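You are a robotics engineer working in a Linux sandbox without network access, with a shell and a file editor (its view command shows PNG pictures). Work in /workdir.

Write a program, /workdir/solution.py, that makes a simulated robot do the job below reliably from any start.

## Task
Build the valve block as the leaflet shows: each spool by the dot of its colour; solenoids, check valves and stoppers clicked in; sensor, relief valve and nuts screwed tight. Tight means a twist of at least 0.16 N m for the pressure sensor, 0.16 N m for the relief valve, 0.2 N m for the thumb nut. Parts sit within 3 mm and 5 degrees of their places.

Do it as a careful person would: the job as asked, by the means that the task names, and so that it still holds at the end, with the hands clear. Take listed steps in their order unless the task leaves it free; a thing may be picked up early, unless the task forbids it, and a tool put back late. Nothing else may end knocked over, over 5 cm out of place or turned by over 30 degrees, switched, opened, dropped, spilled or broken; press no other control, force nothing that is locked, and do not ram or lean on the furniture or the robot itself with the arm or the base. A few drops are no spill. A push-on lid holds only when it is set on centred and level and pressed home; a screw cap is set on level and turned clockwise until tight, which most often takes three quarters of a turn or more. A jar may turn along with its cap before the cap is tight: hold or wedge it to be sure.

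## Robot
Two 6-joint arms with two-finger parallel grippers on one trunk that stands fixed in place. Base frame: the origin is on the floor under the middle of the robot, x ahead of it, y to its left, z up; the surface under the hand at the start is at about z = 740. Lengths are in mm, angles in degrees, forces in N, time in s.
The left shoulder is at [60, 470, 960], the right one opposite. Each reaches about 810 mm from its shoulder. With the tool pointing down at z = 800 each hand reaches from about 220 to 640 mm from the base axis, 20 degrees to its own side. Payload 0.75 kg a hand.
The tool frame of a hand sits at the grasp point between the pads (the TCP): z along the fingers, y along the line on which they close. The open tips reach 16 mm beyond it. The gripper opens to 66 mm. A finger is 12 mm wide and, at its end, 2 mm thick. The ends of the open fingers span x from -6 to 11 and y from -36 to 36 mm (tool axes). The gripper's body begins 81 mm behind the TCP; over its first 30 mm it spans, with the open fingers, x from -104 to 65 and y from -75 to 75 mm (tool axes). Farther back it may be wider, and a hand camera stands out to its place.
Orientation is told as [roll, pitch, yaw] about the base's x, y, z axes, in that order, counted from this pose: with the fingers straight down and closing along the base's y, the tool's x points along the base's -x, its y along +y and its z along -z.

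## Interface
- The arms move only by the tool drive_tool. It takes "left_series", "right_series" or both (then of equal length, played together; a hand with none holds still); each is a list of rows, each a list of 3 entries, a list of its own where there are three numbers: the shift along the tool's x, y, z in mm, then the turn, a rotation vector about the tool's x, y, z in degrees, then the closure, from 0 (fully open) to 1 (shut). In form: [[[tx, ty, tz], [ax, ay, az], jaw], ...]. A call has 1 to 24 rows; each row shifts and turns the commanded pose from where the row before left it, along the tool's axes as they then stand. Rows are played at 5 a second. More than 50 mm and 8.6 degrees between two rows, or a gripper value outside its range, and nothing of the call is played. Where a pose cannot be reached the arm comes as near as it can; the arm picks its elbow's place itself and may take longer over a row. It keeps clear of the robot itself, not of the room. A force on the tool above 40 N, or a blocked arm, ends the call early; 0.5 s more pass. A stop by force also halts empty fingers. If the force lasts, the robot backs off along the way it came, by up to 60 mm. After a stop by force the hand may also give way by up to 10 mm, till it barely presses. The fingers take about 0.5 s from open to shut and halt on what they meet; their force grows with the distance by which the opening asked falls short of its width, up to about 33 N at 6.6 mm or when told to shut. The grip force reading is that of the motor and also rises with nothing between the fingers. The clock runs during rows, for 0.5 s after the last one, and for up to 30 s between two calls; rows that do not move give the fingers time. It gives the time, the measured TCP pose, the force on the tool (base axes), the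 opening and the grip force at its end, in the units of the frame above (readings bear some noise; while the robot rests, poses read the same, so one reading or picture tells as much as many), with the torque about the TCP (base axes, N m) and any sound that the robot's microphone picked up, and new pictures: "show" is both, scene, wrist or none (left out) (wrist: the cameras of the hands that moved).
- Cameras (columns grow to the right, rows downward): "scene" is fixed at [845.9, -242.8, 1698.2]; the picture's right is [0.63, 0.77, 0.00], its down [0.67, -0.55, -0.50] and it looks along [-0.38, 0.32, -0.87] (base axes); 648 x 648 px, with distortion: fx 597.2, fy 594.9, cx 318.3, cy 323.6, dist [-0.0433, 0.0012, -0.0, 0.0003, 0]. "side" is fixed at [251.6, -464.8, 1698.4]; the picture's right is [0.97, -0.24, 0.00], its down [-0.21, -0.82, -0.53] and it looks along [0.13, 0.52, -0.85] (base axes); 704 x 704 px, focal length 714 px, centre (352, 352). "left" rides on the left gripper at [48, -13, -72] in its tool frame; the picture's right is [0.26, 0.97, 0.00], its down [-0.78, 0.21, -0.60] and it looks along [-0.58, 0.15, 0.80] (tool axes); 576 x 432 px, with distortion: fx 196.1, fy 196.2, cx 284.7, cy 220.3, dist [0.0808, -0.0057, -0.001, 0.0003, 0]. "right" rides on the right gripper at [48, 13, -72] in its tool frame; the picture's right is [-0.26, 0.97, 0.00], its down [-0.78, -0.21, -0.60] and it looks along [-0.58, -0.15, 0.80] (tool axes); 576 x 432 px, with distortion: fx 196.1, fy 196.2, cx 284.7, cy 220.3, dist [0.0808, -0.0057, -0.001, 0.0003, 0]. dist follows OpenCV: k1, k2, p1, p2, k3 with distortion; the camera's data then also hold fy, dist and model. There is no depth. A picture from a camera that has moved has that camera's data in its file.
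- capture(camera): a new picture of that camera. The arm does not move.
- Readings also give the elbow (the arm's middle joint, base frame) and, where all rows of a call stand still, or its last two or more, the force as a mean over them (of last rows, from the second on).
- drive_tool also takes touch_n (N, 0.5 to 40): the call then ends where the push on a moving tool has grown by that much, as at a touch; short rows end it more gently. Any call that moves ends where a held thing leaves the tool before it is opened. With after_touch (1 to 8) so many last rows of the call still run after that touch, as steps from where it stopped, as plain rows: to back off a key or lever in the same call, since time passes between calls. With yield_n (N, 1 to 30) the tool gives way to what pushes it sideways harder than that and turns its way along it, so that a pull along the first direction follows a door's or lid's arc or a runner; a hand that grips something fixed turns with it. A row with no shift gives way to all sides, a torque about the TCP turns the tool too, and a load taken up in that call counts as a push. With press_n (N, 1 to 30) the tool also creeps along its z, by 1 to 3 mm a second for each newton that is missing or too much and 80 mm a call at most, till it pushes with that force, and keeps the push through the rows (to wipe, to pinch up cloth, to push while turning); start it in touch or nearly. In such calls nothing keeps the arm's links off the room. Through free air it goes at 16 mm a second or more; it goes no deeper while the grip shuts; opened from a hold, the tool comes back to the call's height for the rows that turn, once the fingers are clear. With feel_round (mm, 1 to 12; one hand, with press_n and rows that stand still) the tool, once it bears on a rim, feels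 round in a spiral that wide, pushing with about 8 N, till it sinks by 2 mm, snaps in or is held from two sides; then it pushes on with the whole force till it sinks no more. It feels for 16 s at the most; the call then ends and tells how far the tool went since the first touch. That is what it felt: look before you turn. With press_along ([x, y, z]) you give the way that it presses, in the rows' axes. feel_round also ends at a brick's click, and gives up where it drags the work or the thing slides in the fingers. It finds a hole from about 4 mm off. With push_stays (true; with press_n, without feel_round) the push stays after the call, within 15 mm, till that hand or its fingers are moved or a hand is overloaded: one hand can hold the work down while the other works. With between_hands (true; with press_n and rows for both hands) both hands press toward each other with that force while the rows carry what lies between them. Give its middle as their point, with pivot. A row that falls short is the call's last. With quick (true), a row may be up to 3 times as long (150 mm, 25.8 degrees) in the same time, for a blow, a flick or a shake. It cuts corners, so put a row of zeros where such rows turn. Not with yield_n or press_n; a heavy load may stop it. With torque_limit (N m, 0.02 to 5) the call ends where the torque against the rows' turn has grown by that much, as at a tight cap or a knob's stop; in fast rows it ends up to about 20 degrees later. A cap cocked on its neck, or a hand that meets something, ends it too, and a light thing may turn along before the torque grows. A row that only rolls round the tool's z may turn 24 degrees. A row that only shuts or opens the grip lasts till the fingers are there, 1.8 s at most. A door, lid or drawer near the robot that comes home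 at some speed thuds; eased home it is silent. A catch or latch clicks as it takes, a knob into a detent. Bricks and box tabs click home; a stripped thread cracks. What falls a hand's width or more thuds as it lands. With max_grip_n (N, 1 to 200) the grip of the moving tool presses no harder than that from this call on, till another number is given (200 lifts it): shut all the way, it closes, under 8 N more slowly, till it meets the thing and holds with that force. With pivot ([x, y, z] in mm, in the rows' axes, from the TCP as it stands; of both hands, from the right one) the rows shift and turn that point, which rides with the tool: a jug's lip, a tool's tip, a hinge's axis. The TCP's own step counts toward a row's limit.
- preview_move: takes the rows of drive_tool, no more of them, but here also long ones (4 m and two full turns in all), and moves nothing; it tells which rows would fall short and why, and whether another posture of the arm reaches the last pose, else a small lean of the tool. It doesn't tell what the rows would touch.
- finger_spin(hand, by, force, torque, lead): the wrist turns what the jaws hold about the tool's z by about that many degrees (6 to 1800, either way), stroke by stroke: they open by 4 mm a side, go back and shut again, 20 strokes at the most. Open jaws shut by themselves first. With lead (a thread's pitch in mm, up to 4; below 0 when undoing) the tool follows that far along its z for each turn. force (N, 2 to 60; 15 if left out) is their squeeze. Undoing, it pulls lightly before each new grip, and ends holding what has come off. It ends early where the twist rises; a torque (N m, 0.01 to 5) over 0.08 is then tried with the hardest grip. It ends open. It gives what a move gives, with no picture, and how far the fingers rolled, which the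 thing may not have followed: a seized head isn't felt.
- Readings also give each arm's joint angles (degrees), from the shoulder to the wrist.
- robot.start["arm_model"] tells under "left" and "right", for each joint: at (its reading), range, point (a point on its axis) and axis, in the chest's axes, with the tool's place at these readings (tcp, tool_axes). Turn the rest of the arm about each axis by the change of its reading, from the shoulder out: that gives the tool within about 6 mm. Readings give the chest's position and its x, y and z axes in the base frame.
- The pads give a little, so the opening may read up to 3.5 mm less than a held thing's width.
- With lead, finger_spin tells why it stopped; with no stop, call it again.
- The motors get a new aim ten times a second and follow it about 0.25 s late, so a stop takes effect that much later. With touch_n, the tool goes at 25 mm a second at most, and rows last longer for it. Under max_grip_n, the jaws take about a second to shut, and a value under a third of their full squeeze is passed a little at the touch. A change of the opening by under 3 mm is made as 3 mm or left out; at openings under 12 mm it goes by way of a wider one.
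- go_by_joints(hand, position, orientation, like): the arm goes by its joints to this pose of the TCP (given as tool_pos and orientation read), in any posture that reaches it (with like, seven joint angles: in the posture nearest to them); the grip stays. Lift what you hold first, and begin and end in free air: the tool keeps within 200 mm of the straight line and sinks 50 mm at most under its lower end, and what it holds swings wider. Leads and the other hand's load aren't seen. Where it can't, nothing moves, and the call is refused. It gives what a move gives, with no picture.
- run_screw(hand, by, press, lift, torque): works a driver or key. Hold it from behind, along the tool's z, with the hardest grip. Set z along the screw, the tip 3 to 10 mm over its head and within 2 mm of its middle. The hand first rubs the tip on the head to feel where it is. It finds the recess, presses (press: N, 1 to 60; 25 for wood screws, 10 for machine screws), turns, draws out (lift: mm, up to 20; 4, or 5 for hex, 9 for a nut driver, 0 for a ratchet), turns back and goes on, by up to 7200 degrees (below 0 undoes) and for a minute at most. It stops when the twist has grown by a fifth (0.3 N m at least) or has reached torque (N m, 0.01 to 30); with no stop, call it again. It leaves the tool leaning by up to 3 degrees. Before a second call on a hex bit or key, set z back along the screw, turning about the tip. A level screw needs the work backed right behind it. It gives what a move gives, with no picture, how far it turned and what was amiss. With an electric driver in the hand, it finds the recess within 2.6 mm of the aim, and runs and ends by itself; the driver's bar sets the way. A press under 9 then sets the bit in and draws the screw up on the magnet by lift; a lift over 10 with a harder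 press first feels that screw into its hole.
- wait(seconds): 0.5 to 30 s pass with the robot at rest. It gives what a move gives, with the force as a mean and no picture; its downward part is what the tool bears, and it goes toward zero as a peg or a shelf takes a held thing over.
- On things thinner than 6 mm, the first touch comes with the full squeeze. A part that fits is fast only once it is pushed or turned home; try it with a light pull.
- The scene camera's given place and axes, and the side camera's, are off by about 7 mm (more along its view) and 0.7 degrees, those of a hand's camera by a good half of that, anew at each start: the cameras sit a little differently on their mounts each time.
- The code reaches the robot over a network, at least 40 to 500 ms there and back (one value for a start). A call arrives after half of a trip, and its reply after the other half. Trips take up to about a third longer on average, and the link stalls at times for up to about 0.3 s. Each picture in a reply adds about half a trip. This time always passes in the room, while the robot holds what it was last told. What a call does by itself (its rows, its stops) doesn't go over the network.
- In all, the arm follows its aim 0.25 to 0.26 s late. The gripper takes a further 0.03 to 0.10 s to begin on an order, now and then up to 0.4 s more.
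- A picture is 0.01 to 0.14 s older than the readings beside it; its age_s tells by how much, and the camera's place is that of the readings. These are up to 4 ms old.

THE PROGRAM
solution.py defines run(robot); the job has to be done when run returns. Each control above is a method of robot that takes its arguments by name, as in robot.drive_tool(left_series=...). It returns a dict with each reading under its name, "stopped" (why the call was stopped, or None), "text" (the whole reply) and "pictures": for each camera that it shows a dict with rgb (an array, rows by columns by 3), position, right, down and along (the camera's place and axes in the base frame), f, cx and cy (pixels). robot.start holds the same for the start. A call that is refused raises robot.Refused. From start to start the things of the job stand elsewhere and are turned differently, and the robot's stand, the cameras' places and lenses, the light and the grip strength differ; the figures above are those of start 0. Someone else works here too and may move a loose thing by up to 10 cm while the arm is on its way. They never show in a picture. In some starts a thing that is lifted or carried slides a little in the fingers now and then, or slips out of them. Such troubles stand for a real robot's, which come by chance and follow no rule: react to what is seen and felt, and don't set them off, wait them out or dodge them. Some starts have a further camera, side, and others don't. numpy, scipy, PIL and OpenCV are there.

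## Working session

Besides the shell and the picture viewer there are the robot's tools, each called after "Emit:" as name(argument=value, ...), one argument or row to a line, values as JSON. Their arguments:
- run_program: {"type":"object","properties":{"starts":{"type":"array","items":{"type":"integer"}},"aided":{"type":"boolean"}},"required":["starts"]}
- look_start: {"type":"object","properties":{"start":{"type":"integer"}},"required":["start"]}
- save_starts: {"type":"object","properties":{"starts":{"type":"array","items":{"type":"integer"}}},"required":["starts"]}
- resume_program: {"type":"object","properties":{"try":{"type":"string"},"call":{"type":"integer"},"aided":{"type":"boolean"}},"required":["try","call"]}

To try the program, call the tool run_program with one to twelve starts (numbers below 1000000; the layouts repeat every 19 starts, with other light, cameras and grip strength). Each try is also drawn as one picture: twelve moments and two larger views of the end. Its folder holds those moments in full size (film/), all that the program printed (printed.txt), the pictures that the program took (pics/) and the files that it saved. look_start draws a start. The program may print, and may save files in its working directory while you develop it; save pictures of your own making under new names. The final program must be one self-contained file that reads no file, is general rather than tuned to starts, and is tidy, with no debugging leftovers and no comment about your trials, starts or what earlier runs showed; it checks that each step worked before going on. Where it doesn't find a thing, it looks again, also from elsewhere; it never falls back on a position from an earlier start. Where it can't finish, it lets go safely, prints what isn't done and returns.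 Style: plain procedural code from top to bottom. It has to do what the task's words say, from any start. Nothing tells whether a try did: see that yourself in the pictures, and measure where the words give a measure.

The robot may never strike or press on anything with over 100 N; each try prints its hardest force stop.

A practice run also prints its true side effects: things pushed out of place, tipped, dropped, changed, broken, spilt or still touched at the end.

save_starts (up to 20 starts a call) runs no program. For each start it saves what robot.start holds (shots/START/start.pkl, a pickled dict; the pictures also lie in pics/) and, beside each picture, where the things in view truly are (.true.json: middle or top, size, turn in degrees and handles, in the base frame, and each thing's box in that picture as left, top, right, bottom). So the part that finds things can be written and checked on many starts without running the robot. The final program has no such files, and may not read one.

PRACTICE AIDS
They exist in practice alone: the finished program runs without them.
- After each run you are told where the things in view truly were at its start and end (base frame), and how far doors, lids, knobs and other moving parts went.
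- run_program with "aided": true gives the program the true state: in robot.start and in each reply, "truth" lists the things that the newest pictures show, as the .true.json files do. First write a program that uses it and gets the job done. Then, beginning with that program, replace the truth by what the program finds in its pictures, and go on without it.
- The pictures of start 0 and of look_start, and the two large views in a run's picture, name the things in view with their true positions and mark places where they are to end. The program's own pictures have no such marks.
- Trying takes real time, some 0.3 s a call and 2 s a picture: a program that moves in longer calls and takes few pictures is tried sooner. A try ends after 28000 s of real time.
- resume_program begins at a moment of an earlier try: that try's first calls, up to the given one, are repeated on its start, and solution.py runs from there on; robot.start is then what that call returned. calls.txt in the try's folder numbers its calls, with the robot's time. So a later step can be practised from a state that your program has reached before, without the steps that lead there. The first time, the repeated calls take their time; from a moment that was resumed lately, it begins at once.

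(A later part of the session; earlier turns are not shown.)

```bash
cd /workdir; wc -l src/*.py; cat src/60_handling.py
```

```text
   118 src/00_head.py
   154 src/10_geometry.py
   145 src/15_world.py
   203 src/20_motion.py
   254 src/30_fixtures.py
   136 src/35_bench.py
   417 src/40_parts.py
   282 src/50_plan.py
   336 src/55_looking.py
   357 src/60_handling.py
   154 src/70_main.py
  2556 total


# ---------------------------------------------------------------- taking up and putting down

def height_over(hand, p):
    return pose_now(hand)[0][2] - p[2]


def grasp_pose(move):
    """The grasp of a move with the tool pose for it, from where the part is now thought to be."""
    part = move["part"]
    held, axis = loosened(grasp(part["kind"], move["grasp"]), part["axis"], move["slip"])
    return (held,) + tool_for(held, part["p"], axis, move["line"])


def pick_cost(move, wider=0.0):
    (held, p, axes), part = grasp_pose(move), move["part"]
    return tool_cost(move["hand"], p[None], axes[None], HOVER, held["opening"][None] + wider, obstacles(part), floor_under(part["p"]))[0]


def look_before(move):
    """Goes over the part of a move and measures it and its neighbours. Tells whether the move still holds."""
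    hand, part = move["hand"], move["part"]
    (held, p, axes), cost, before = grasp_pose(move), pick_cost(move), dict(part)
    hover = postures(hand, p + way_in(axes) * HOVER, axes)
    set_order(hand)
    eye = camera_pose(hand, hover - ARM[hand]["error"][:6], ARM[hand]["error"])[0]
    views = [view for view in best_views(STATE["looks"], part["p"], 3)
             if np.linalg.norm(view["p"] - part["p"]) < 260 and angle_between(view["p"] - part["p"], eye - part["p"]) > 30][:1]
    views = views or look_from_aside(hand, part, [eye], hover)
    roomy = arm_clearance(hand, obstacles(), hover[None], finger_points(FULL_OPENING))[0] >= 8
    opening = FULL_OPENING if roomy else held["opening"]
    views.append(view_from(hand, hover, obstacles(), opening))
    if len(best_views(views, part["p"], 2)) < 2:
        views += look_from_aside(hand, part, [view["p"] for view in views], hover)
        ARM[hand]["jaw"] = closure(opening)
        travel(hand, hover, obstacles())
    review(views, part)
    STATE["looks"] = views if is_loose(part) else []
    moved, swung = np.linalg.norm(part["p"] - before["p"]), angle_between(part["axis"], before["axis"])
    if moved < 2 and swung < 3 and pick_cost(move) >= cost + 2.5:
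        part.update(p=before["p"], axis=before["axis"])
    return is_loose(part) and moved < 20 and swung < 12 and pick_cost(move) < cost + 2.5


def sink(hand, p, axes, way):
    """Goes the last bit down to a tool pose. Gives the height at which the tool stays over it."""
    above = max(height_over(hand, p), 1.0) / way[2]
    steer(hand, postures(hand, p + way * np.outer([0.7, 0.4, 0.2, 0.07, 0], above), axes))
    extra = 0.0
    for _ in range(2):
        if height_over(hand, p) > 0.8 and ARM[hand]["force"][2] < 8:
            extra += min(height_over(hand, p), 2.5)
            steer(hand, postures(hand, (p - UP * extra)[None], axes))
    return height_over(hand, p)


def withdraw(hand, height=HOVER, **options):
    """Lifts the tool clear of what lies between the fingers."""
    p, axes = pose_now(hand)
    path = posture(hand, p + way_in(axes) * np.outer([0.05, 0.12, 0.25, 0.45, 0.7, 1], height), axes)
    path = path[~np.isnan(path).any(1)]
    return steer(hand, path if len(path) else [joints_now(hand) - [0, 5, 0, 0, 0, 0]], **options)


def still_held(hand):
    held = ARM[hand]["held"]
    if not max(min(held["grip"], held["width"] - 1) - 3.5, 2.5) < ARM[hand]["width"] < held["grip"] + 3.5:
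        raise Trouble("the %s slipped in the fingers" % held["kind"])


def lift(hand, height=HOVER):
    """Lifts the held part, and lets go of it if it is stuck."""
    held, (p, axes) = ARM[hand]["held"], pose_now(hand)
    if withdraw(hand, height)["stopped"] and height_over(hand, p) < 10:
        STATE["loose"] = STATE["loose"] + [loose_part(held["kind"], p + axes @ held["p"], axes @ held["axis"])]
        let_go(hand)
        raise Trouble("the %s did not come up" % held["kind"])


def take_up(move):
    """Grips the part of a move and lifts it."""
    hand, part = move["hand"], move["part"]
    (held, p, axes), cost = grasp_pose(move), pick_cost(move)
    opening = held["opening"] + max(wider for wider in (0, 3, 6, 10) if pick_cost(move, wider) <= cost + 0.9)
    ARM[hand]["jaw"], STATE["looks"] = closure(opening), []
    part.update(sure=False, failed=part.get("failed", 0) + blame(hand, held))
    home_in(hand, p + way_in(axes) * 17, axes, GRIP_POINT, 1.8, way_in(axes))
    short = sink(hand, p, axes, way_in(axes))
    if short > np.clip(13 - held["depth"], 3.5, 5.5):
        withdraw(hand)
        raise Trouble("the fingers did not get down beside the " + part["kind"])
    if short > 1.5 and ARM[hand]["force"][2] > 5:
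        relax(hand)
    p, axes = pose_now(hand)
    set_opening(hand, 0, 3)
    thickest = max(held["width"], 2 * stack(part["kind"])[2].max() - 1.5)
    if not max(held["width"] - 7, 3) < ARM[hand]["width"] < thickest + 3:
        set_opening(hand, max(opening, ARM[hand]["width"] + 7), 2)
        withdraw(hand)
        raise Trouble("the fingers missed the " + part["kind"])
    if not any(move["slip"]) and not held["axis"][1]:
        held.update(p=axes.T @ (part["p"] - p) * [1, 0, 1], axis=unit(axes.T @ part["axis"] * [1, 0, 1]))
    ARM[hand]["held"] = {**held, "p": held["p"] * [1, 0, 1], "grip": ARM[hand]["width"], "origin": part, "line": move["line"]}
    STATE["loose"] = but(STATE["loose"], part)
    lift(hand)
    still_held(hand)


def let_go(hand, **options):
    """Opens the fingers as far as there is room for them and takes them away."""
    width = max(ARM[hand]["held"]["width"], ARM[hand]["width"])
    relax(hand)
    set_opening(hand, width + 7.5, 2)
    if width + 2 < ARM[hand]["width"] < width + 5.5:
        set_opening(hand, ARM[hand]["width"] - 1, 2)
    ARM[hand]["held"] = None
    return withdraw(hand, **options)


def lower(hand, p, axes, goal, push=0.0, step=3.0):
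    """Leads the tool straight down to a height over p, with a push that grows on the way. Gives the height reached."""
    height = max(height_over(hand, p), goal)
    count = max(int((height - goal) / step) + 1, 3 if push else 1)
    share = np.arange(1, count + 1) / count
    steer(hand, postures(hand, p + np.outer(height + share * (goal - height), UP), axes), push=push * share)
    return height_over(hand, p)


def put_down(hand, end, line):
    """Sets the held part down on the bench."""
    p, axes = tool_for(ARM[hand]["held"], end["p"], end["axis"], line)
    travel(hand, postures(hand, p + UP * HOVER, axes), obstacles(), 1, "wrist")
    steer(hand, postures(hand, p + np.outer([30, 18, 11, 7], UP), axes))
    if ARM[hand]["width"] < 2.5:
        raise Trouble("the %s fell out of the fingers" % end["kind"])
    if lower(hand, p, axes, -3) < -1.5:
        lower(hand, p, axes, -5.5)
    STATE["loose"] = STATE["loose"] + [loose_part(end["kind"], end["p"], end["axis"])]
    let_go(hand)


def clear_hands():
    """Sets down what a hand still holds, or notes where it has lost it. Failing that, a part goes back to where it lay."""
    for hand, arm in ARM.items():
        held, (p, axes) = arm["held"], pose_now(hand)
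        if held is None:
            continue
        part = {"kind": held["kind"], "p": p + axes @ held["p"], "axis": axes @ held["axis"]}
        if arm["width"] < 2.5:
            arm["held"], STATE["last seen"][held["kind"]] = None, part["p"]
            withdraw(hand)
            continue
        held["tries"] = held.get("tries", int(np.linalg.norm(part["p"] - held["origin"]["p"]) < HOVER + 15)) + 1
        move = plan_move(part, seats_of(held["kind"]), 1, False, hand) if held["tries"] % 2 else {"cost": np.inf}
        put_down(hand, *((move["end"], move["end line"]) if np.isfinite(move["cost"]) else (held["origin"], held["line"])))


def push_aside(move):
    """Takes up the part of a move and pushes another one along the bench with it."""
    hand, pushed = move["hand"], move["pushed"]
    take_up(move)
    path, axes = tool_for(ARM[hand]["held"], move["path"], move["end axis"], move["end line"])
    travel(hand, postures(hand, path[0] + UP * HOVER, axes), obstacles())
    still_held(hand)
    home_in(hand, path[0] + UP * 12, axes, GRIP_POINT, 2.0)
    if sink(hand, path[0], axes, UP) < 4:
        steer(hand, postures(hand, np.linspace(*path, int(np.linalg.norm(path[1] - path[0]) / 4) + 2), axes))
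        pushed["p"] = pushed["p"] + move["shift"]
    pushed.update(sure=False, failed=0, pushed=True)
    withdraw(hand)


# ---------------------------------------------------------------- fitting

def feel_for_hole(hand, p, axes):
    """Lets the arm feel round for a hole. Gives the place p, shifted to where it found one."""
    relax(hand)
    if not play(hand, [], 3, press_n=10, feel_round=4, press_along=(axes.T @ -UP).tolist())["stopped"]:
        set_order(hand)
    return np.append(pose_now(hand)[0][:2], p[2])


def gets_past(hand, p, axes, depth):
    """Lowers the held part, with a light push if need be. Tells whether it gets down to a height over p, or clicks."""
    began = STATE["time"]
    return any(lower(hand, p, axes, depth - 1, push) < depth + 2 or STATE["click"] > began for push in (0, 5))


def find_hole(hand, kind, p, axes):
    """Comes down on a hole, and then on places round it, till the held part enters. Gives that place, or None."""
    held, (meets, release, _) = ARM[hand]["held"], FITS[kind]
    tip = held["p"] - held["axis"] * half_length(kind) * (kind != "strap")
    for k in [0] + list(range(14)):
        place = p + about(2, 137.5 * k)[0] * 1.15 * np.sqrt(k)
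        home_in(hand, place + UP * (meets + 5), axes, tip, 0.9)
        if height_over(hand, p) > max(meets, 0) + 12 or ARM[hand]["width"] < 2.5:
            break
        if gets_past(hand, place, axes, max(meets - 5, release)):
            return place
    return None


def push_till_click(hand, kind, p, axes, began):
    """Pushes the held part home. Tells whether it clicked, or else stands in its hole so that it may be let go."""
    release = FITS[kind][1]
    for push in (8, 16, 21, 25):
        if STATE["click"] <= began and ARM[hand]["width"] > 2.5:
            if lower(hand, p, axes, max(release - 2, height_over(hand, p) - (14 if push < 10 else 4)), push, 4) > -3.5:
                return STATE["click"] > began
    return STATE["click"] > began or height_over(hand, p) > release - 2 or kind in STATE["failed"]


def lead_in(hand, kind, p, axes):
    """Leads the held part from over its hole down to where it is let go. Tells whether it got far enough."""
    release, began = FITS[kind][1], STATE["time"]
    p = find_hole(hand, kind, p, axes)
    if p is None:
        return False
    if kind in INNER_EDGES and STATE["click"] <= began:
        depth = max(INNER_EDGES[kind] - 5, release)
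        if not gets_past(hand, p, axes, depth):
            p = feel_for_hole(hand, p, axes)
            if height_over(hand, p) > depth + 2.5 and STATE["click"] <= began:
                return False
    if kind in CLICKING:
        return push_till_click(hand, kind, p, axes, began)
    for push in (0, 4, 8):
        if height_over(hand, p) > release + 1.5:
            lower(hand, p, axes, max(release - 0.5, height_over(hand, p) - 14), push, 5)
    if height_over(hand, p) > release + 4:
        p = feel_for_hole(hand, p, axes)
    if height_over(hand, p) < release - 3:
        lower(hand, p, axes, release)
    return height_over(hand, p) < release + 4


def check_seated(hand, part, view):
    """Makes sure that a part is seen in its seat, in the view at hand or else in one more from aside."""
    for _ in range(2):
        rating = rated(part, [free_pixels(view, STATE["loose"])])
        if rating["share"] > -0.2 and rating["seen"] > 0.04:
            return
        view = (look_from_aside(hand, part, [view["p"]], joints_now(hand)) + [view])[0]
    if rated(part, [free_pixels(view, STATE["loose"])])["share"] < -0.2:
        take_back(part)


def put_in(hand, seat, line):
    """Brings the held part over its seat and leads it in."""
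    held, kind, hover = ARM[hand]["held"], seat["kind"], max(FITS[seat["kind"]][0], 0) + 26
    p, axes = tool_for(held, raised_to(seat, 0), seat["axis"], line)
    travel(hand, postures(hand, p + UP * hover, axes), obstacles(), 1, "wrist")
    still_held(hand)
    began = STATE["time"]
    if not lead_in(hand, kind, p, axes) or ARM[hand]["width"] < 2.5:
        STATE["failed"][kind] = STATE["failed"].get(kind, 0) + blame(hand, held)
        relax(hand)
        lift(hand, max(hover - height_over(hand, p), 15))
        raise Trouble("the %s did not go in" % kind)
    clicked = STATE["click"] > began
    part = {**seat, "seat": seat, "done": clicked if kind in CLICKING else kind not in THREADS, "turned": 0.0, "attempts": 0}
    part["p"] = raised_to(seat, THREADS[kind][1]) if kind in THREADS else seat["p"]
    STATE["fitted"].append(part)
    view = hand_view(hand, let_go(hand, rest=1, show="wrist"))
    if kind not in CLICKING:
        check_seated(hand, part, view)


def take_back(part):
    """Counts a part as loose again and finds out where it is."""
    loose = loose_part(part["kind"], part["p"], part["axis"])
    STATE["fitted"], STATE["loose"] = but(STATE["fitted"], part), STATE["loose"] + [loose]
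    inspect(loose)
    raise Trouble("the %s is not in its seat" % part["kind"])


def press_home(part):
    """Pushes a part down with the shut fingertips till it clicks."""
    kind, began = part["kind"], STATE["time"]
    yaw, pitch = (a.ravel() for a in np.meshgrid(np.arange(-180, 180, 15.0), np.arange(-30, 31, 5.0)))
    axes = np.concatenate([tool_axes(yaw, pitch), tool_axes(yaw) @ about(0, pitch)])
    p, maps = part["p"] + UP * half_length(kind) - axes @ FINGERTIP, obstacles(part)
    costs = np.array([tool_cost(hand, p, axes, HOVER, 0 * p[:, 0], maps, TABLE_Z) for hand in SIDE])
    side, k = np.unravel_index((costs + STATE["random"].random(costs.shape) * part["attempts"]).argmin(), costs.shape)
    hand, p, axes = list(SIDE)[side], p[k], axes[k]
    part["attempts"] += 1
    take_turn(hand)
    ARM[hand]["jaw"] = 1.0
    travel(hand, postures(hand, p + UP * HOVER, axes), obstacles())
    home_in(hand, p + UP * (4 - FITS[kind][2]), axes, FINGERTIP, 1.2)
    for push in (5, 16, 24, 30, 36):
        if STATE["click"] <= began and height_over(hand, p) > -4:
            lower(hand, p, axes, max(-1, height_over(hand, p) - (24 if push < 10 else 5)), push, 4)
    gone = height_over(hand, p) <= -4
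    relax(hand)
    withdraw(hand)
    part["done"] = STATE["click"] > began
    if not part["done"] and (gone or part["attempts"] > 1):
        take_back(part)


def turning_grasp(part):
    """The hand, grasp and cross lines, in clockwise order, for the longest easy stroke round an upright part."""
    kind, maps, best = part["kind"], obstacles(part), (np.inf,)
    table, lines = grasps(kind), ring(48)[::-1]
    for index in np.nonzero(table["usual"] & (table["axis"][:, 2] < -0.75) & (table["cost"] == 0))[0]:
        held = grasp(kind, index)
        held["p"] = held["p"] - [3.5, 0, 0]
        p, axes = tool_for(held, part["seat"]["p"] - UP * 1.2, UP, lines)
        for hand in SIDE:
            costs = tool_cost(hand, p, axes, 33, np.full(len(p), held["width"] + 7.5), maps, STATE["fixture"]["block"][2])
            q = posture(hand, p, axes)
            for count in (37, 31, 25, 22, 19, 16, 13, 10, 7):
                runs = (np.arange(len(p))[:, None] + np.arange(count)) % len(p)
                smooth = np.nan_to_num(np.abs(np.diff(q[runs], axis=1)), nan=99).max((1, 2)) < 25
                total = np.where(smooth, costs[runs].max(1) + 75 / count + abs(held["axis"][0]) * 12, np.inf)
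                total += STATE["random"].random(len(total)) * 5 * part["attempts"]
                if total.min() < best[0]:
                    best = (total.min(), hand, held, lines[runs[total.argmin()]])
    if not np.isfinite(best[0]):
        raise Trouble("no hand can turn the " + kind)
    return best[1:]


def screw_tight(part):
    """Turns a part clockwise, stroke by stroke, till it has run down its thread and the twist stops two fresh strokes at once."""
    kind, (hand, held, lines) = part["kind"], turning_grasp(part)
    (whole, takes), stroke, opening, stops = THREADS[kind], 7.5 * (len(lines) - 1), held["width"] + 7.5, 0
    p, axes = tool_for(held, part["p"], UP, lines[0])
    part["attempts"] += 1
    take_turn(hand)
    ARM[hand]["jaw"] = closure(opening)
    travel(hand, postures(hand, p + UP * HOVER, axes), obstacles())
    home_in(hand, p + UP * 20, axes, GRIP_POINT, 1.0)
    sink(hand, p, axes, UP)
    for _ in range(int(1.7 * whole / stroke) + 5):
        part["p"] = raised_to(part["seat"], np.interp(part["turned"] + stroke / 2, [0, whole], [takes, FITS[kind][2]]))
        path = postures(hand, *tool_for(held, part["p"] - UP * 1.2, UP, lines))
        quick = bool(part["turned"] + stroke + 90 < whole and not stops)
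        ARM[hand]["jaw"] = 1.0
        reply = steer(hand, path[3::3] if quick else path[1:], pause=1, quick=quick, torque_limit=TIGHTENING_TORQUE)
        gripped, reached = ARM[hand]["width"] > held["width"] - 6, np.abs(path - joints_now(hand)).max(1).argmin()
        part["turned"] += 7.5 * reached * gripped
        stops = stops + 1 if "torque" in str(reply["stopped"]) and reached < 8 else 0
        ARM[hand]["jaw"] = closure(opening)
        if stops == 2 or not gripped:
            break
        steer(hand, path[:reached + 1:3][::-1], pause=1, quick=True)
    set_opening(hand, opening, 2)
    view = hand_view(hand, withdraw(hand, rest=1, show="wrist"))
    if not gripped:
        take_back(part)
    if stops < 2 or part["turned"] < 0.94 * whole and part["attempts"] < 4:
        check_seated(hand, part, view)
        raise Trouble("the %s does not get tight" % kind)
    part.update(p=part["seat"]["p"], done=True)
```

```bash
cd /workdir; cat src/00_head.py src/70_main.py
```

```text
"""Builds the valve block."""
from itertools import product

import cv2
import numpy as np
from scipy import ndimage
from scipy.spatial.transform import Rotation

cv2.setNumThreads(1)

# ---------------------------------------------------------------- the robot

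UP = np.array([0.0, 0.0, 1.0])
SIDE = {"left": 1, "right": -1}
UPPER_ARM = np.array([59.55, 0.0, 300.0])
FOREARM = 300.0
FULL_STRETCH = 605.36  # from the shoulder to the wrist
HAND_LENGTH = 200.0
FLANGE = np.array([[0.0, 0, 1], [0, 1, 0], [-1, 0, 0]])
TOOL_DOWN = np.diag([-1.0, 1, -1])
JOINT_LOW = np.array([-100.0, -70, 16, -125, 8, -168])
JOINT_HIGH = np.array([100.0, 69.3, 165, 125, 122, 168])
# Degrees by which each joint sags for each metre of lever of the elbow, the wrist and the hand, and by which friction holds it back.
SAG = np.array([[0, 0, 0], [0.97, 2.01, 1.0], [0, 2.09, 0.15], [0, 0, 2.5], [0, 0, 1.75], [0, 0, 0]])
FRICTION = np.array([0.32, 0.15, 0.41, 0.18, 0.15, 0.29])
SAG_FRICTION = np.array([0, 0.48, 0, 0, 0, 0])
COMPLIANCE = np.array([0.29, 0.27, 0.29, 0.57, 0.57, 2.5])  # degrees per N m
STAND_FRONT, STAND_TOP, SHOULDER_RADIUS = 180.0, 850.0, 122.0
FARTHEST = 790.0  # from a shoulder to a part that may still be got at
GRIP_POINT = np.array([3.0, 0.0, 9.0])
FINGERTIP = np.array([3.75, 0.0, 16.0])
FULL_OPENING = 66.0
MOUNT_PLACE = {"left": np.array([48.4, -12.9, -71.8]), "right": np.array([48.4, 12.9, -72.2])}
MOUNT_AXES = {hand: np.array([[0.2562 * s, -0.7759, -0.5766], [0.9666, 0.2053 * s, 0.1532 * s], [0.0, -0.5965, 0.8026]])
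              for hand, s in SIDE.items()}
RAIL_IN_PICTURE = 0.86  # below this share of its height, a hand's picture shows the gripper's rail
# A finger's cross sections along the tool's z: z, least x, greatest x, thickness.
FINGER = np.array([[-75, -30, 28, 28], [-50, -28, 28, 26], [-25, -17.5, 20.5, 20], [0, -7, 13, 9], [16, -1, 8.5, 2]], float)
# Boxes of the gripper's body in the tool frame; the second is the camera of the right hand.
BODY = (((-24, -75, -111), (24, 75, -81)), ((36, -4, -111), (65, 30, -81)), ((-104, -20, -142), (-30, 20, -95)),
        ((-36, -36, -235), (36, 36, -111)))

# ---------------------------------------------------------------- the fixtures

TABLE_Z = 740.0
BENCH_LOW, BENCH_HIGH = np.array([-228.0, -700.0]), np.array([480.0, 700.0])  # the most that the bench reaches from the block
BORE_X, DOT_X, PORT_X = 22.0, 2.0, -28.0
BORE_Y = (66.0, 22.0, -22.0, -66.0)
STUD_Y = (96.0, -96.0)
# Round marks on the top face of each fixture: x, y and radius, from the middle of that face.
FIXTURES = {
    "block": {"top": 57.0, "half": (48.0, 110.0), "marks": np.array(
        [(DOT_X, y, 4.9) for y in BORE_Y] + [(BORE_X, y, 11.95) for y in BORE_Y]
        + [(PORT_X, y, r) for y, r in ((90, 9.6), (54, 6.1), (18, 8.75), (-18, 8.75), (-54, 6.1), (-90, 7.45))])},
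    "long tray": {"top": 17.0, "likely": (45, -280, 0), "half": (58.0, 120.0), "marks": np.array(
        [(-32, y, r) for y, r in ((100, 9.5), (50, 6.1), (0, 6.4), (-50, 8.4), (-100, 8.3))] + [(30, 90, 9.4)], float)},
    "short tray": {"top": 17.0, "likely": (45, 275, 0), "half": (58.0, 110.0), "marks": np.array(
        [(-30, y, 8.35) for y in (87, 29, -29, -87)] + [(30, y, 11.6) for y in (87, 29, -29, -87)], float)},
}
PLATE_HALF, PLATE_TOP = (60.5, 140.5), 12.0
CLAMP = ((122, -30, (8.0, 11.0), "black"), (113, -38, (21.0, 4.0), "steel"))  # at each end of the block: y, top, half sizes
STUD_SHOULDER, STUD_HEIGHT = 39.5, 62.0
LEAFLET_HALF, LEAFLET_LEAN, LEAFLET_HEIGHT, LEAFLET_DEPTH = 211.0, 152.0, 264.0, 190.0

# ---------------------------------------------------------------- the parts

# Colours after white balance: middle and spread of log(R/G) and of log(B/G), range of the log brightness.
MAT_RGB = np.array([88.0, 112.0, 104.0])
MIRRORED_MAT = 72.0  # the brightness of the mat in a glossy black face
COLOURS = {
    "mat": (-0.22, 0.045, -0.07, 0.035, 3.9, 5.2), "tray": (0.02, 0.04, -0.07, 0.045, 3.9, 5.6),
    "steel": (-0.04, 0.07, -0.01, 0.04, 4.1, 5.7), "black": (-0.01, 0.06, 0.0, 0.045, 2.5, 4.4),
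    "blue": (-0.42, 0.14, 0.6, 0.16, 4.2, 5.6), "red": (0.9, 0.25, 0.04, 0.08, 4.6, 5.5),
    "plum": (0.8, 0.25, 0.04, 0.08, 4.0, 5.2), "orange": (0.55, 0.09, -0.6, 0.17, 4.7, 5.6),
    "brass": (0.11, 0.11, -0.6, 0.25, 4.25, 5.6), "yellow": (0.14, 0.07, -1.0, 0.3, 4.5, 5.6),
    "hole": (0.6, 0.5, -0.3, 0.35, 2.5, 4.1), "dark plum": (1.05, 0.3, 0.04, 0.08, 3.0, 4.2),
}
CLASSES = tuple(COLOURS)
# Each part is a stack of cylinders from its lower end up: (height of the cylinder's top, radius, colour).
# The holes are the radii of the openings in its lower and upper end.
SPOOL = ((9, 8, "steel"), (16, 4.5, "steel"), (26, 8, "steel"), (34, 4.5, "steel"))
SHAPES = {
    "red spool": {"stack": SPOOL + ((48, 6.5, "red"),), "holes": (0, 0)},
    "blue spool": {"stack": SPOOL + ((48, 6.5, "blue"),), "holes": (0, 0)},
    "solenoid": {"stack": ((7, 11.5, "brass"), (12, 14, "brass"), (49, 14, "black"), (64, 8, "orange")), "holes": (7, 0)},
    "strap": {"stack": ((216, 15, "blue"),), "holes": (0, 0)},
    "nut": {"stack": ((9, 8.5, "brass"), (12, 11, "brass"), (26, 13, "brass")), "holes": (4.5, 4.5)},
    "strainer": {"stack": ((2.5, 8, "brass"), (21, 7.5, "steel"), (25, 9, "yellow"), (47, 4.5, "yellow")), "holes": (0, 0)},
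    "sensor": {"stack": ((8, 8, "steel"), (17, 12.5, "steel"), (26, 11.5, "steel"), (47, 12, "black"), (54, 6.5, "black")),
               "holes": (5, 0)},
    "relief valve": {"stack": ((20, 6, "steel"), (29, 10, "brass"), (41, 7, "brass"), (58, 13.5, "blue")), "holes": (0, 0)},
    "check valve": {"stack": ((18, 5.2, "steel"), (30, 8.3, "brass")), "holes": (0, 0)},
    "stopper": {"stack": ((9.5, 7.8, "plum"), (11.3, 10.4, "plum"), (22, 7.5, "plum")), "holes": (0, 5.6)},
}
STRAP_THICKNESS = 8.0
STRAP_HOLES = [(y, 8.8) for y in BORE_Y] + [(y, 4.7) for y in STUD_Y]
COUNTS = {"red spool": 2, "blue spool": 2, "solenoid": 4, "strap": 1, "nut": 2, "strainer": 1, "sensor": 1,
          "relief valve": 1, "check valve": 2, "stopper": 2}
# Where a part is gripped: its depth along the tool's z, then the heights over its lower end, the usual one first.
GRIPS = {"red spool": (9.5, 41.5, 21, 6), "blue spool": (9.5, 41.5, 21, 6), "solenoid": (5, 38, 20, 58), "strap": (9, 108, 84, 132, 46, 170),
         "nut": (7, 20, 15), "strainer": (9, 40, 14), "sensor": (6, 39, 18), "relief valve": (6, 50, 25, 10),
         "check valve": (9.5, 26, 20, 8), "stopper": (11, 18.5, 5)}
# How a part goes in, by the height of its lower end over the block's top:
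# where it meets its hole, where it is let go, and where it ends.
FITS = {"red spool": (-9, -28, -37), "blue spool": (-9, -28, -37), "solenoid": (11, -9, -9), "strap": (62, 41, 40),
        "nut": (62, 57, 47.5), "strainer": (0, -24, -36.5), "sensor": (10, -3, -8), "relief valve": (0, -15.5, -20),
        "check valve": (0, -18, -18), "stopper": (0, -10, -10)}
# The height of a second edge on which a part may catch.
INNER_EDGES = {"solenoid": 0, "strap": 55, "strainer": -15, "sensor": 0}
CLICKING = ("solenoid", "check valve", "stopper")
# The degrees by which a threaded part is turned, and the height at which its thread takes.
THREADS = {"nut": (2130, 55), "sensor": (1080, -3.5), "relief valve": (1060, -15.5)}
TIGHTENING_TORQUE = 0.27

ARM = {}
STATE = {}




# ---------------------------------------------------------------- the job

def leaflet_steps():
    """The seats in the order of the leaflet, in groups of one kind."""
    steps = [[seat(kind, BORE_X, y) for y in BORE_Y if STATE["dots"][y] == kind] for kind in ("red spool", "blue spool")]
    steps += [[seat("solenoid", BORE_X, y) for y in BORE_Y], [seat("strap", BORE_X, 0)], [seat("nut", BORE_X, y) for y in STUD_Y]]
    steps += [[seat(kind, PORT_X, y) for y in ys] for kind, ys in (
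        ("strainer", [90]), ("sensor", [90]), ("relief valve", [-90]), ("check valve", [54, -54]), ("stopper", [18, -18]))]
    return [seats for seats in steps if seats]


def carry_out(move):
    if look_before(move):
        take_up(move)
        (put_in if move["to seat"] else put_down)(move["hand"], move["end"], move["end line"])


def catch_up():
    """Empties the hands and finds out where the parts are that were pushed or lost."""
    clear_hands()
    for part in STATE["loose"]:
        if part.pop("pushed", False) and is_loose(part):
            inspect(part)
    for kind in COUNTS:
        if lacking(kind) and (kind in STATE["last seen"] or not STATE["searches"]):
            search(kind)


def off_block(part):
    """How far a part lies beside the block; below zero on top of it."""
    block = STATE["fixture"]["block"]
    return (np.abs((part["p"] - block[:3]) @ about(2, block[3]))[:2] - FIXTURES["block"]["half"]).max()


def make_room(part):
    """For a part that can't be taken up: moves a neighbour out of the way, or else the part itself."""
    if not part["sure"]:
        return inspect(part)
    for other in sorted(but(STATE["loose"], part), key=lambda other: np.linalg.norm(other["p"] - part["p"]))[:4]:
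        if np.isfinite(pick_costs(part, obstacles(part, other), 3)[0].min()):
            move = plan_move(other, seats_of(other["kind"]), 3, False)
            if np.isfinite(move["cost"]):
                return carry_out(move)
    move = plan_push(part)
    if not np.isfinite(move["cost"]):
        part["sure"] = False
        raise Trouble("the %s can't be got at" % part["kind"])
    if look_before(move):
        push_aside(move)


def set_aside(part):
    """Does the next thing that brings a part to a free place on the mat."""
    part["set aside"] = part.get("set aside", 0) + 1
    move = plan_move(part, seats_of(part["kind"]), 3, False)
    if np.isfinite(move["cost"]):
        carry_out(move)
    else:
        make_room(part)


def shut_in(part, steps):
    """Whether the parts that are fitted before a part would make it hard to take up."""
    upto = [seats[0]["kind"] for seats in steps].index(part["kind"])
    if part["p"][0] < STATE["fixture"]["block"][0] + 30 and off_block(part) > 70 or "spool" in part["kind"]:
        return False
    later = obstacles(part, further=[seat for seats in steps[:upto + 1] for seat in seats])
    if pick_costs(part, later, 1)[0].min() < 8:
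        return False
    now, cost = pick_costs(part, obstacles(part), 3)[0].min(), pick_costs(part, later, 3)[0].min()
    return cost >= max(8, now + 2)


def fetch_early(steps):
    """Brings the parts that the growing assembly would shut in to a free place."""
    passed = []
    for _ in range(80):
        try:
            catch_up()
            parts = but(STATE["loose"], *passed)
            if not parts:
                return
            part = min(parts, key=lambda part: part.get("set aside", 0) // 3)
            if part.get("set aside", 0) < 8 and shut_in(part, steps):
                set_aside(part)
            else:
                passed.append(part)
        except Trouble as trouble:
            print("Trying again:", trouble)


def advance(seats):
    """Does the next thing that brings a part nearer to one of some empty seats. What lies on the block goes first."""
    kind = seats[0]["kind"]
    strays = [part for part in STATE["loose"] if off_block(part) < 0 and part.get("set aside", 0) < 6]
    parts = of_kind(STATE["loose"], kind)
    if strays:
        return set_aside(strays[0])
    if not parts:
        return search(kind)
    move = best_move(parts, seats)
    if np.isfinite(move["cost"]):
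        carry_out(move)
    else:
        make_room(min(parts, key=lambda part: part["sure"]))


def do_step(seats):
    """Fills some seats, with a limited number of attempts. Tells whether that worked."""
    for _ in range(16 + 8 * len(seats)):
        try:
            catch_up()
            begun = [part for part in STATE["fitted"] if not part["done"]]
            if begun:
                (screw_tight if begun[0]["kind"] in THREADS else press_home)(begun[0])
            elif empty(seats):
                advance(empty(seats))
            else:
                return True
        except Trouble as trouble:
            print("Trying again:", trouble)
    return False


def finish():
    """Sets down what is still held and takes the hands away."""
    for _ in range(4):
        try:
            clear_hands()
            for hand in SIDE:
                park(hand)
            return
        except Trouble as trouble:
            print("Trying again:", trouble)


def run(robot):
    begin(robot)
    try:
        survey()
    except Trouble as trouble:
        print("Nothing is fitted:", trouble)
        return
    steps = leaflet_steps()
    STATE["seats"] = sum(steps, [])
    fetch_early(steps)
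    for seats in steps:
        if not do_step(seats):
            break
    finish()
    left = but(STATE["seats"], *[part["seat"] for part in STATE["fitted"] if part["done"]])
    print("Not done: " + ", ".join(seat["kind"] for seat in left) if left else "The valve block is built.")
```

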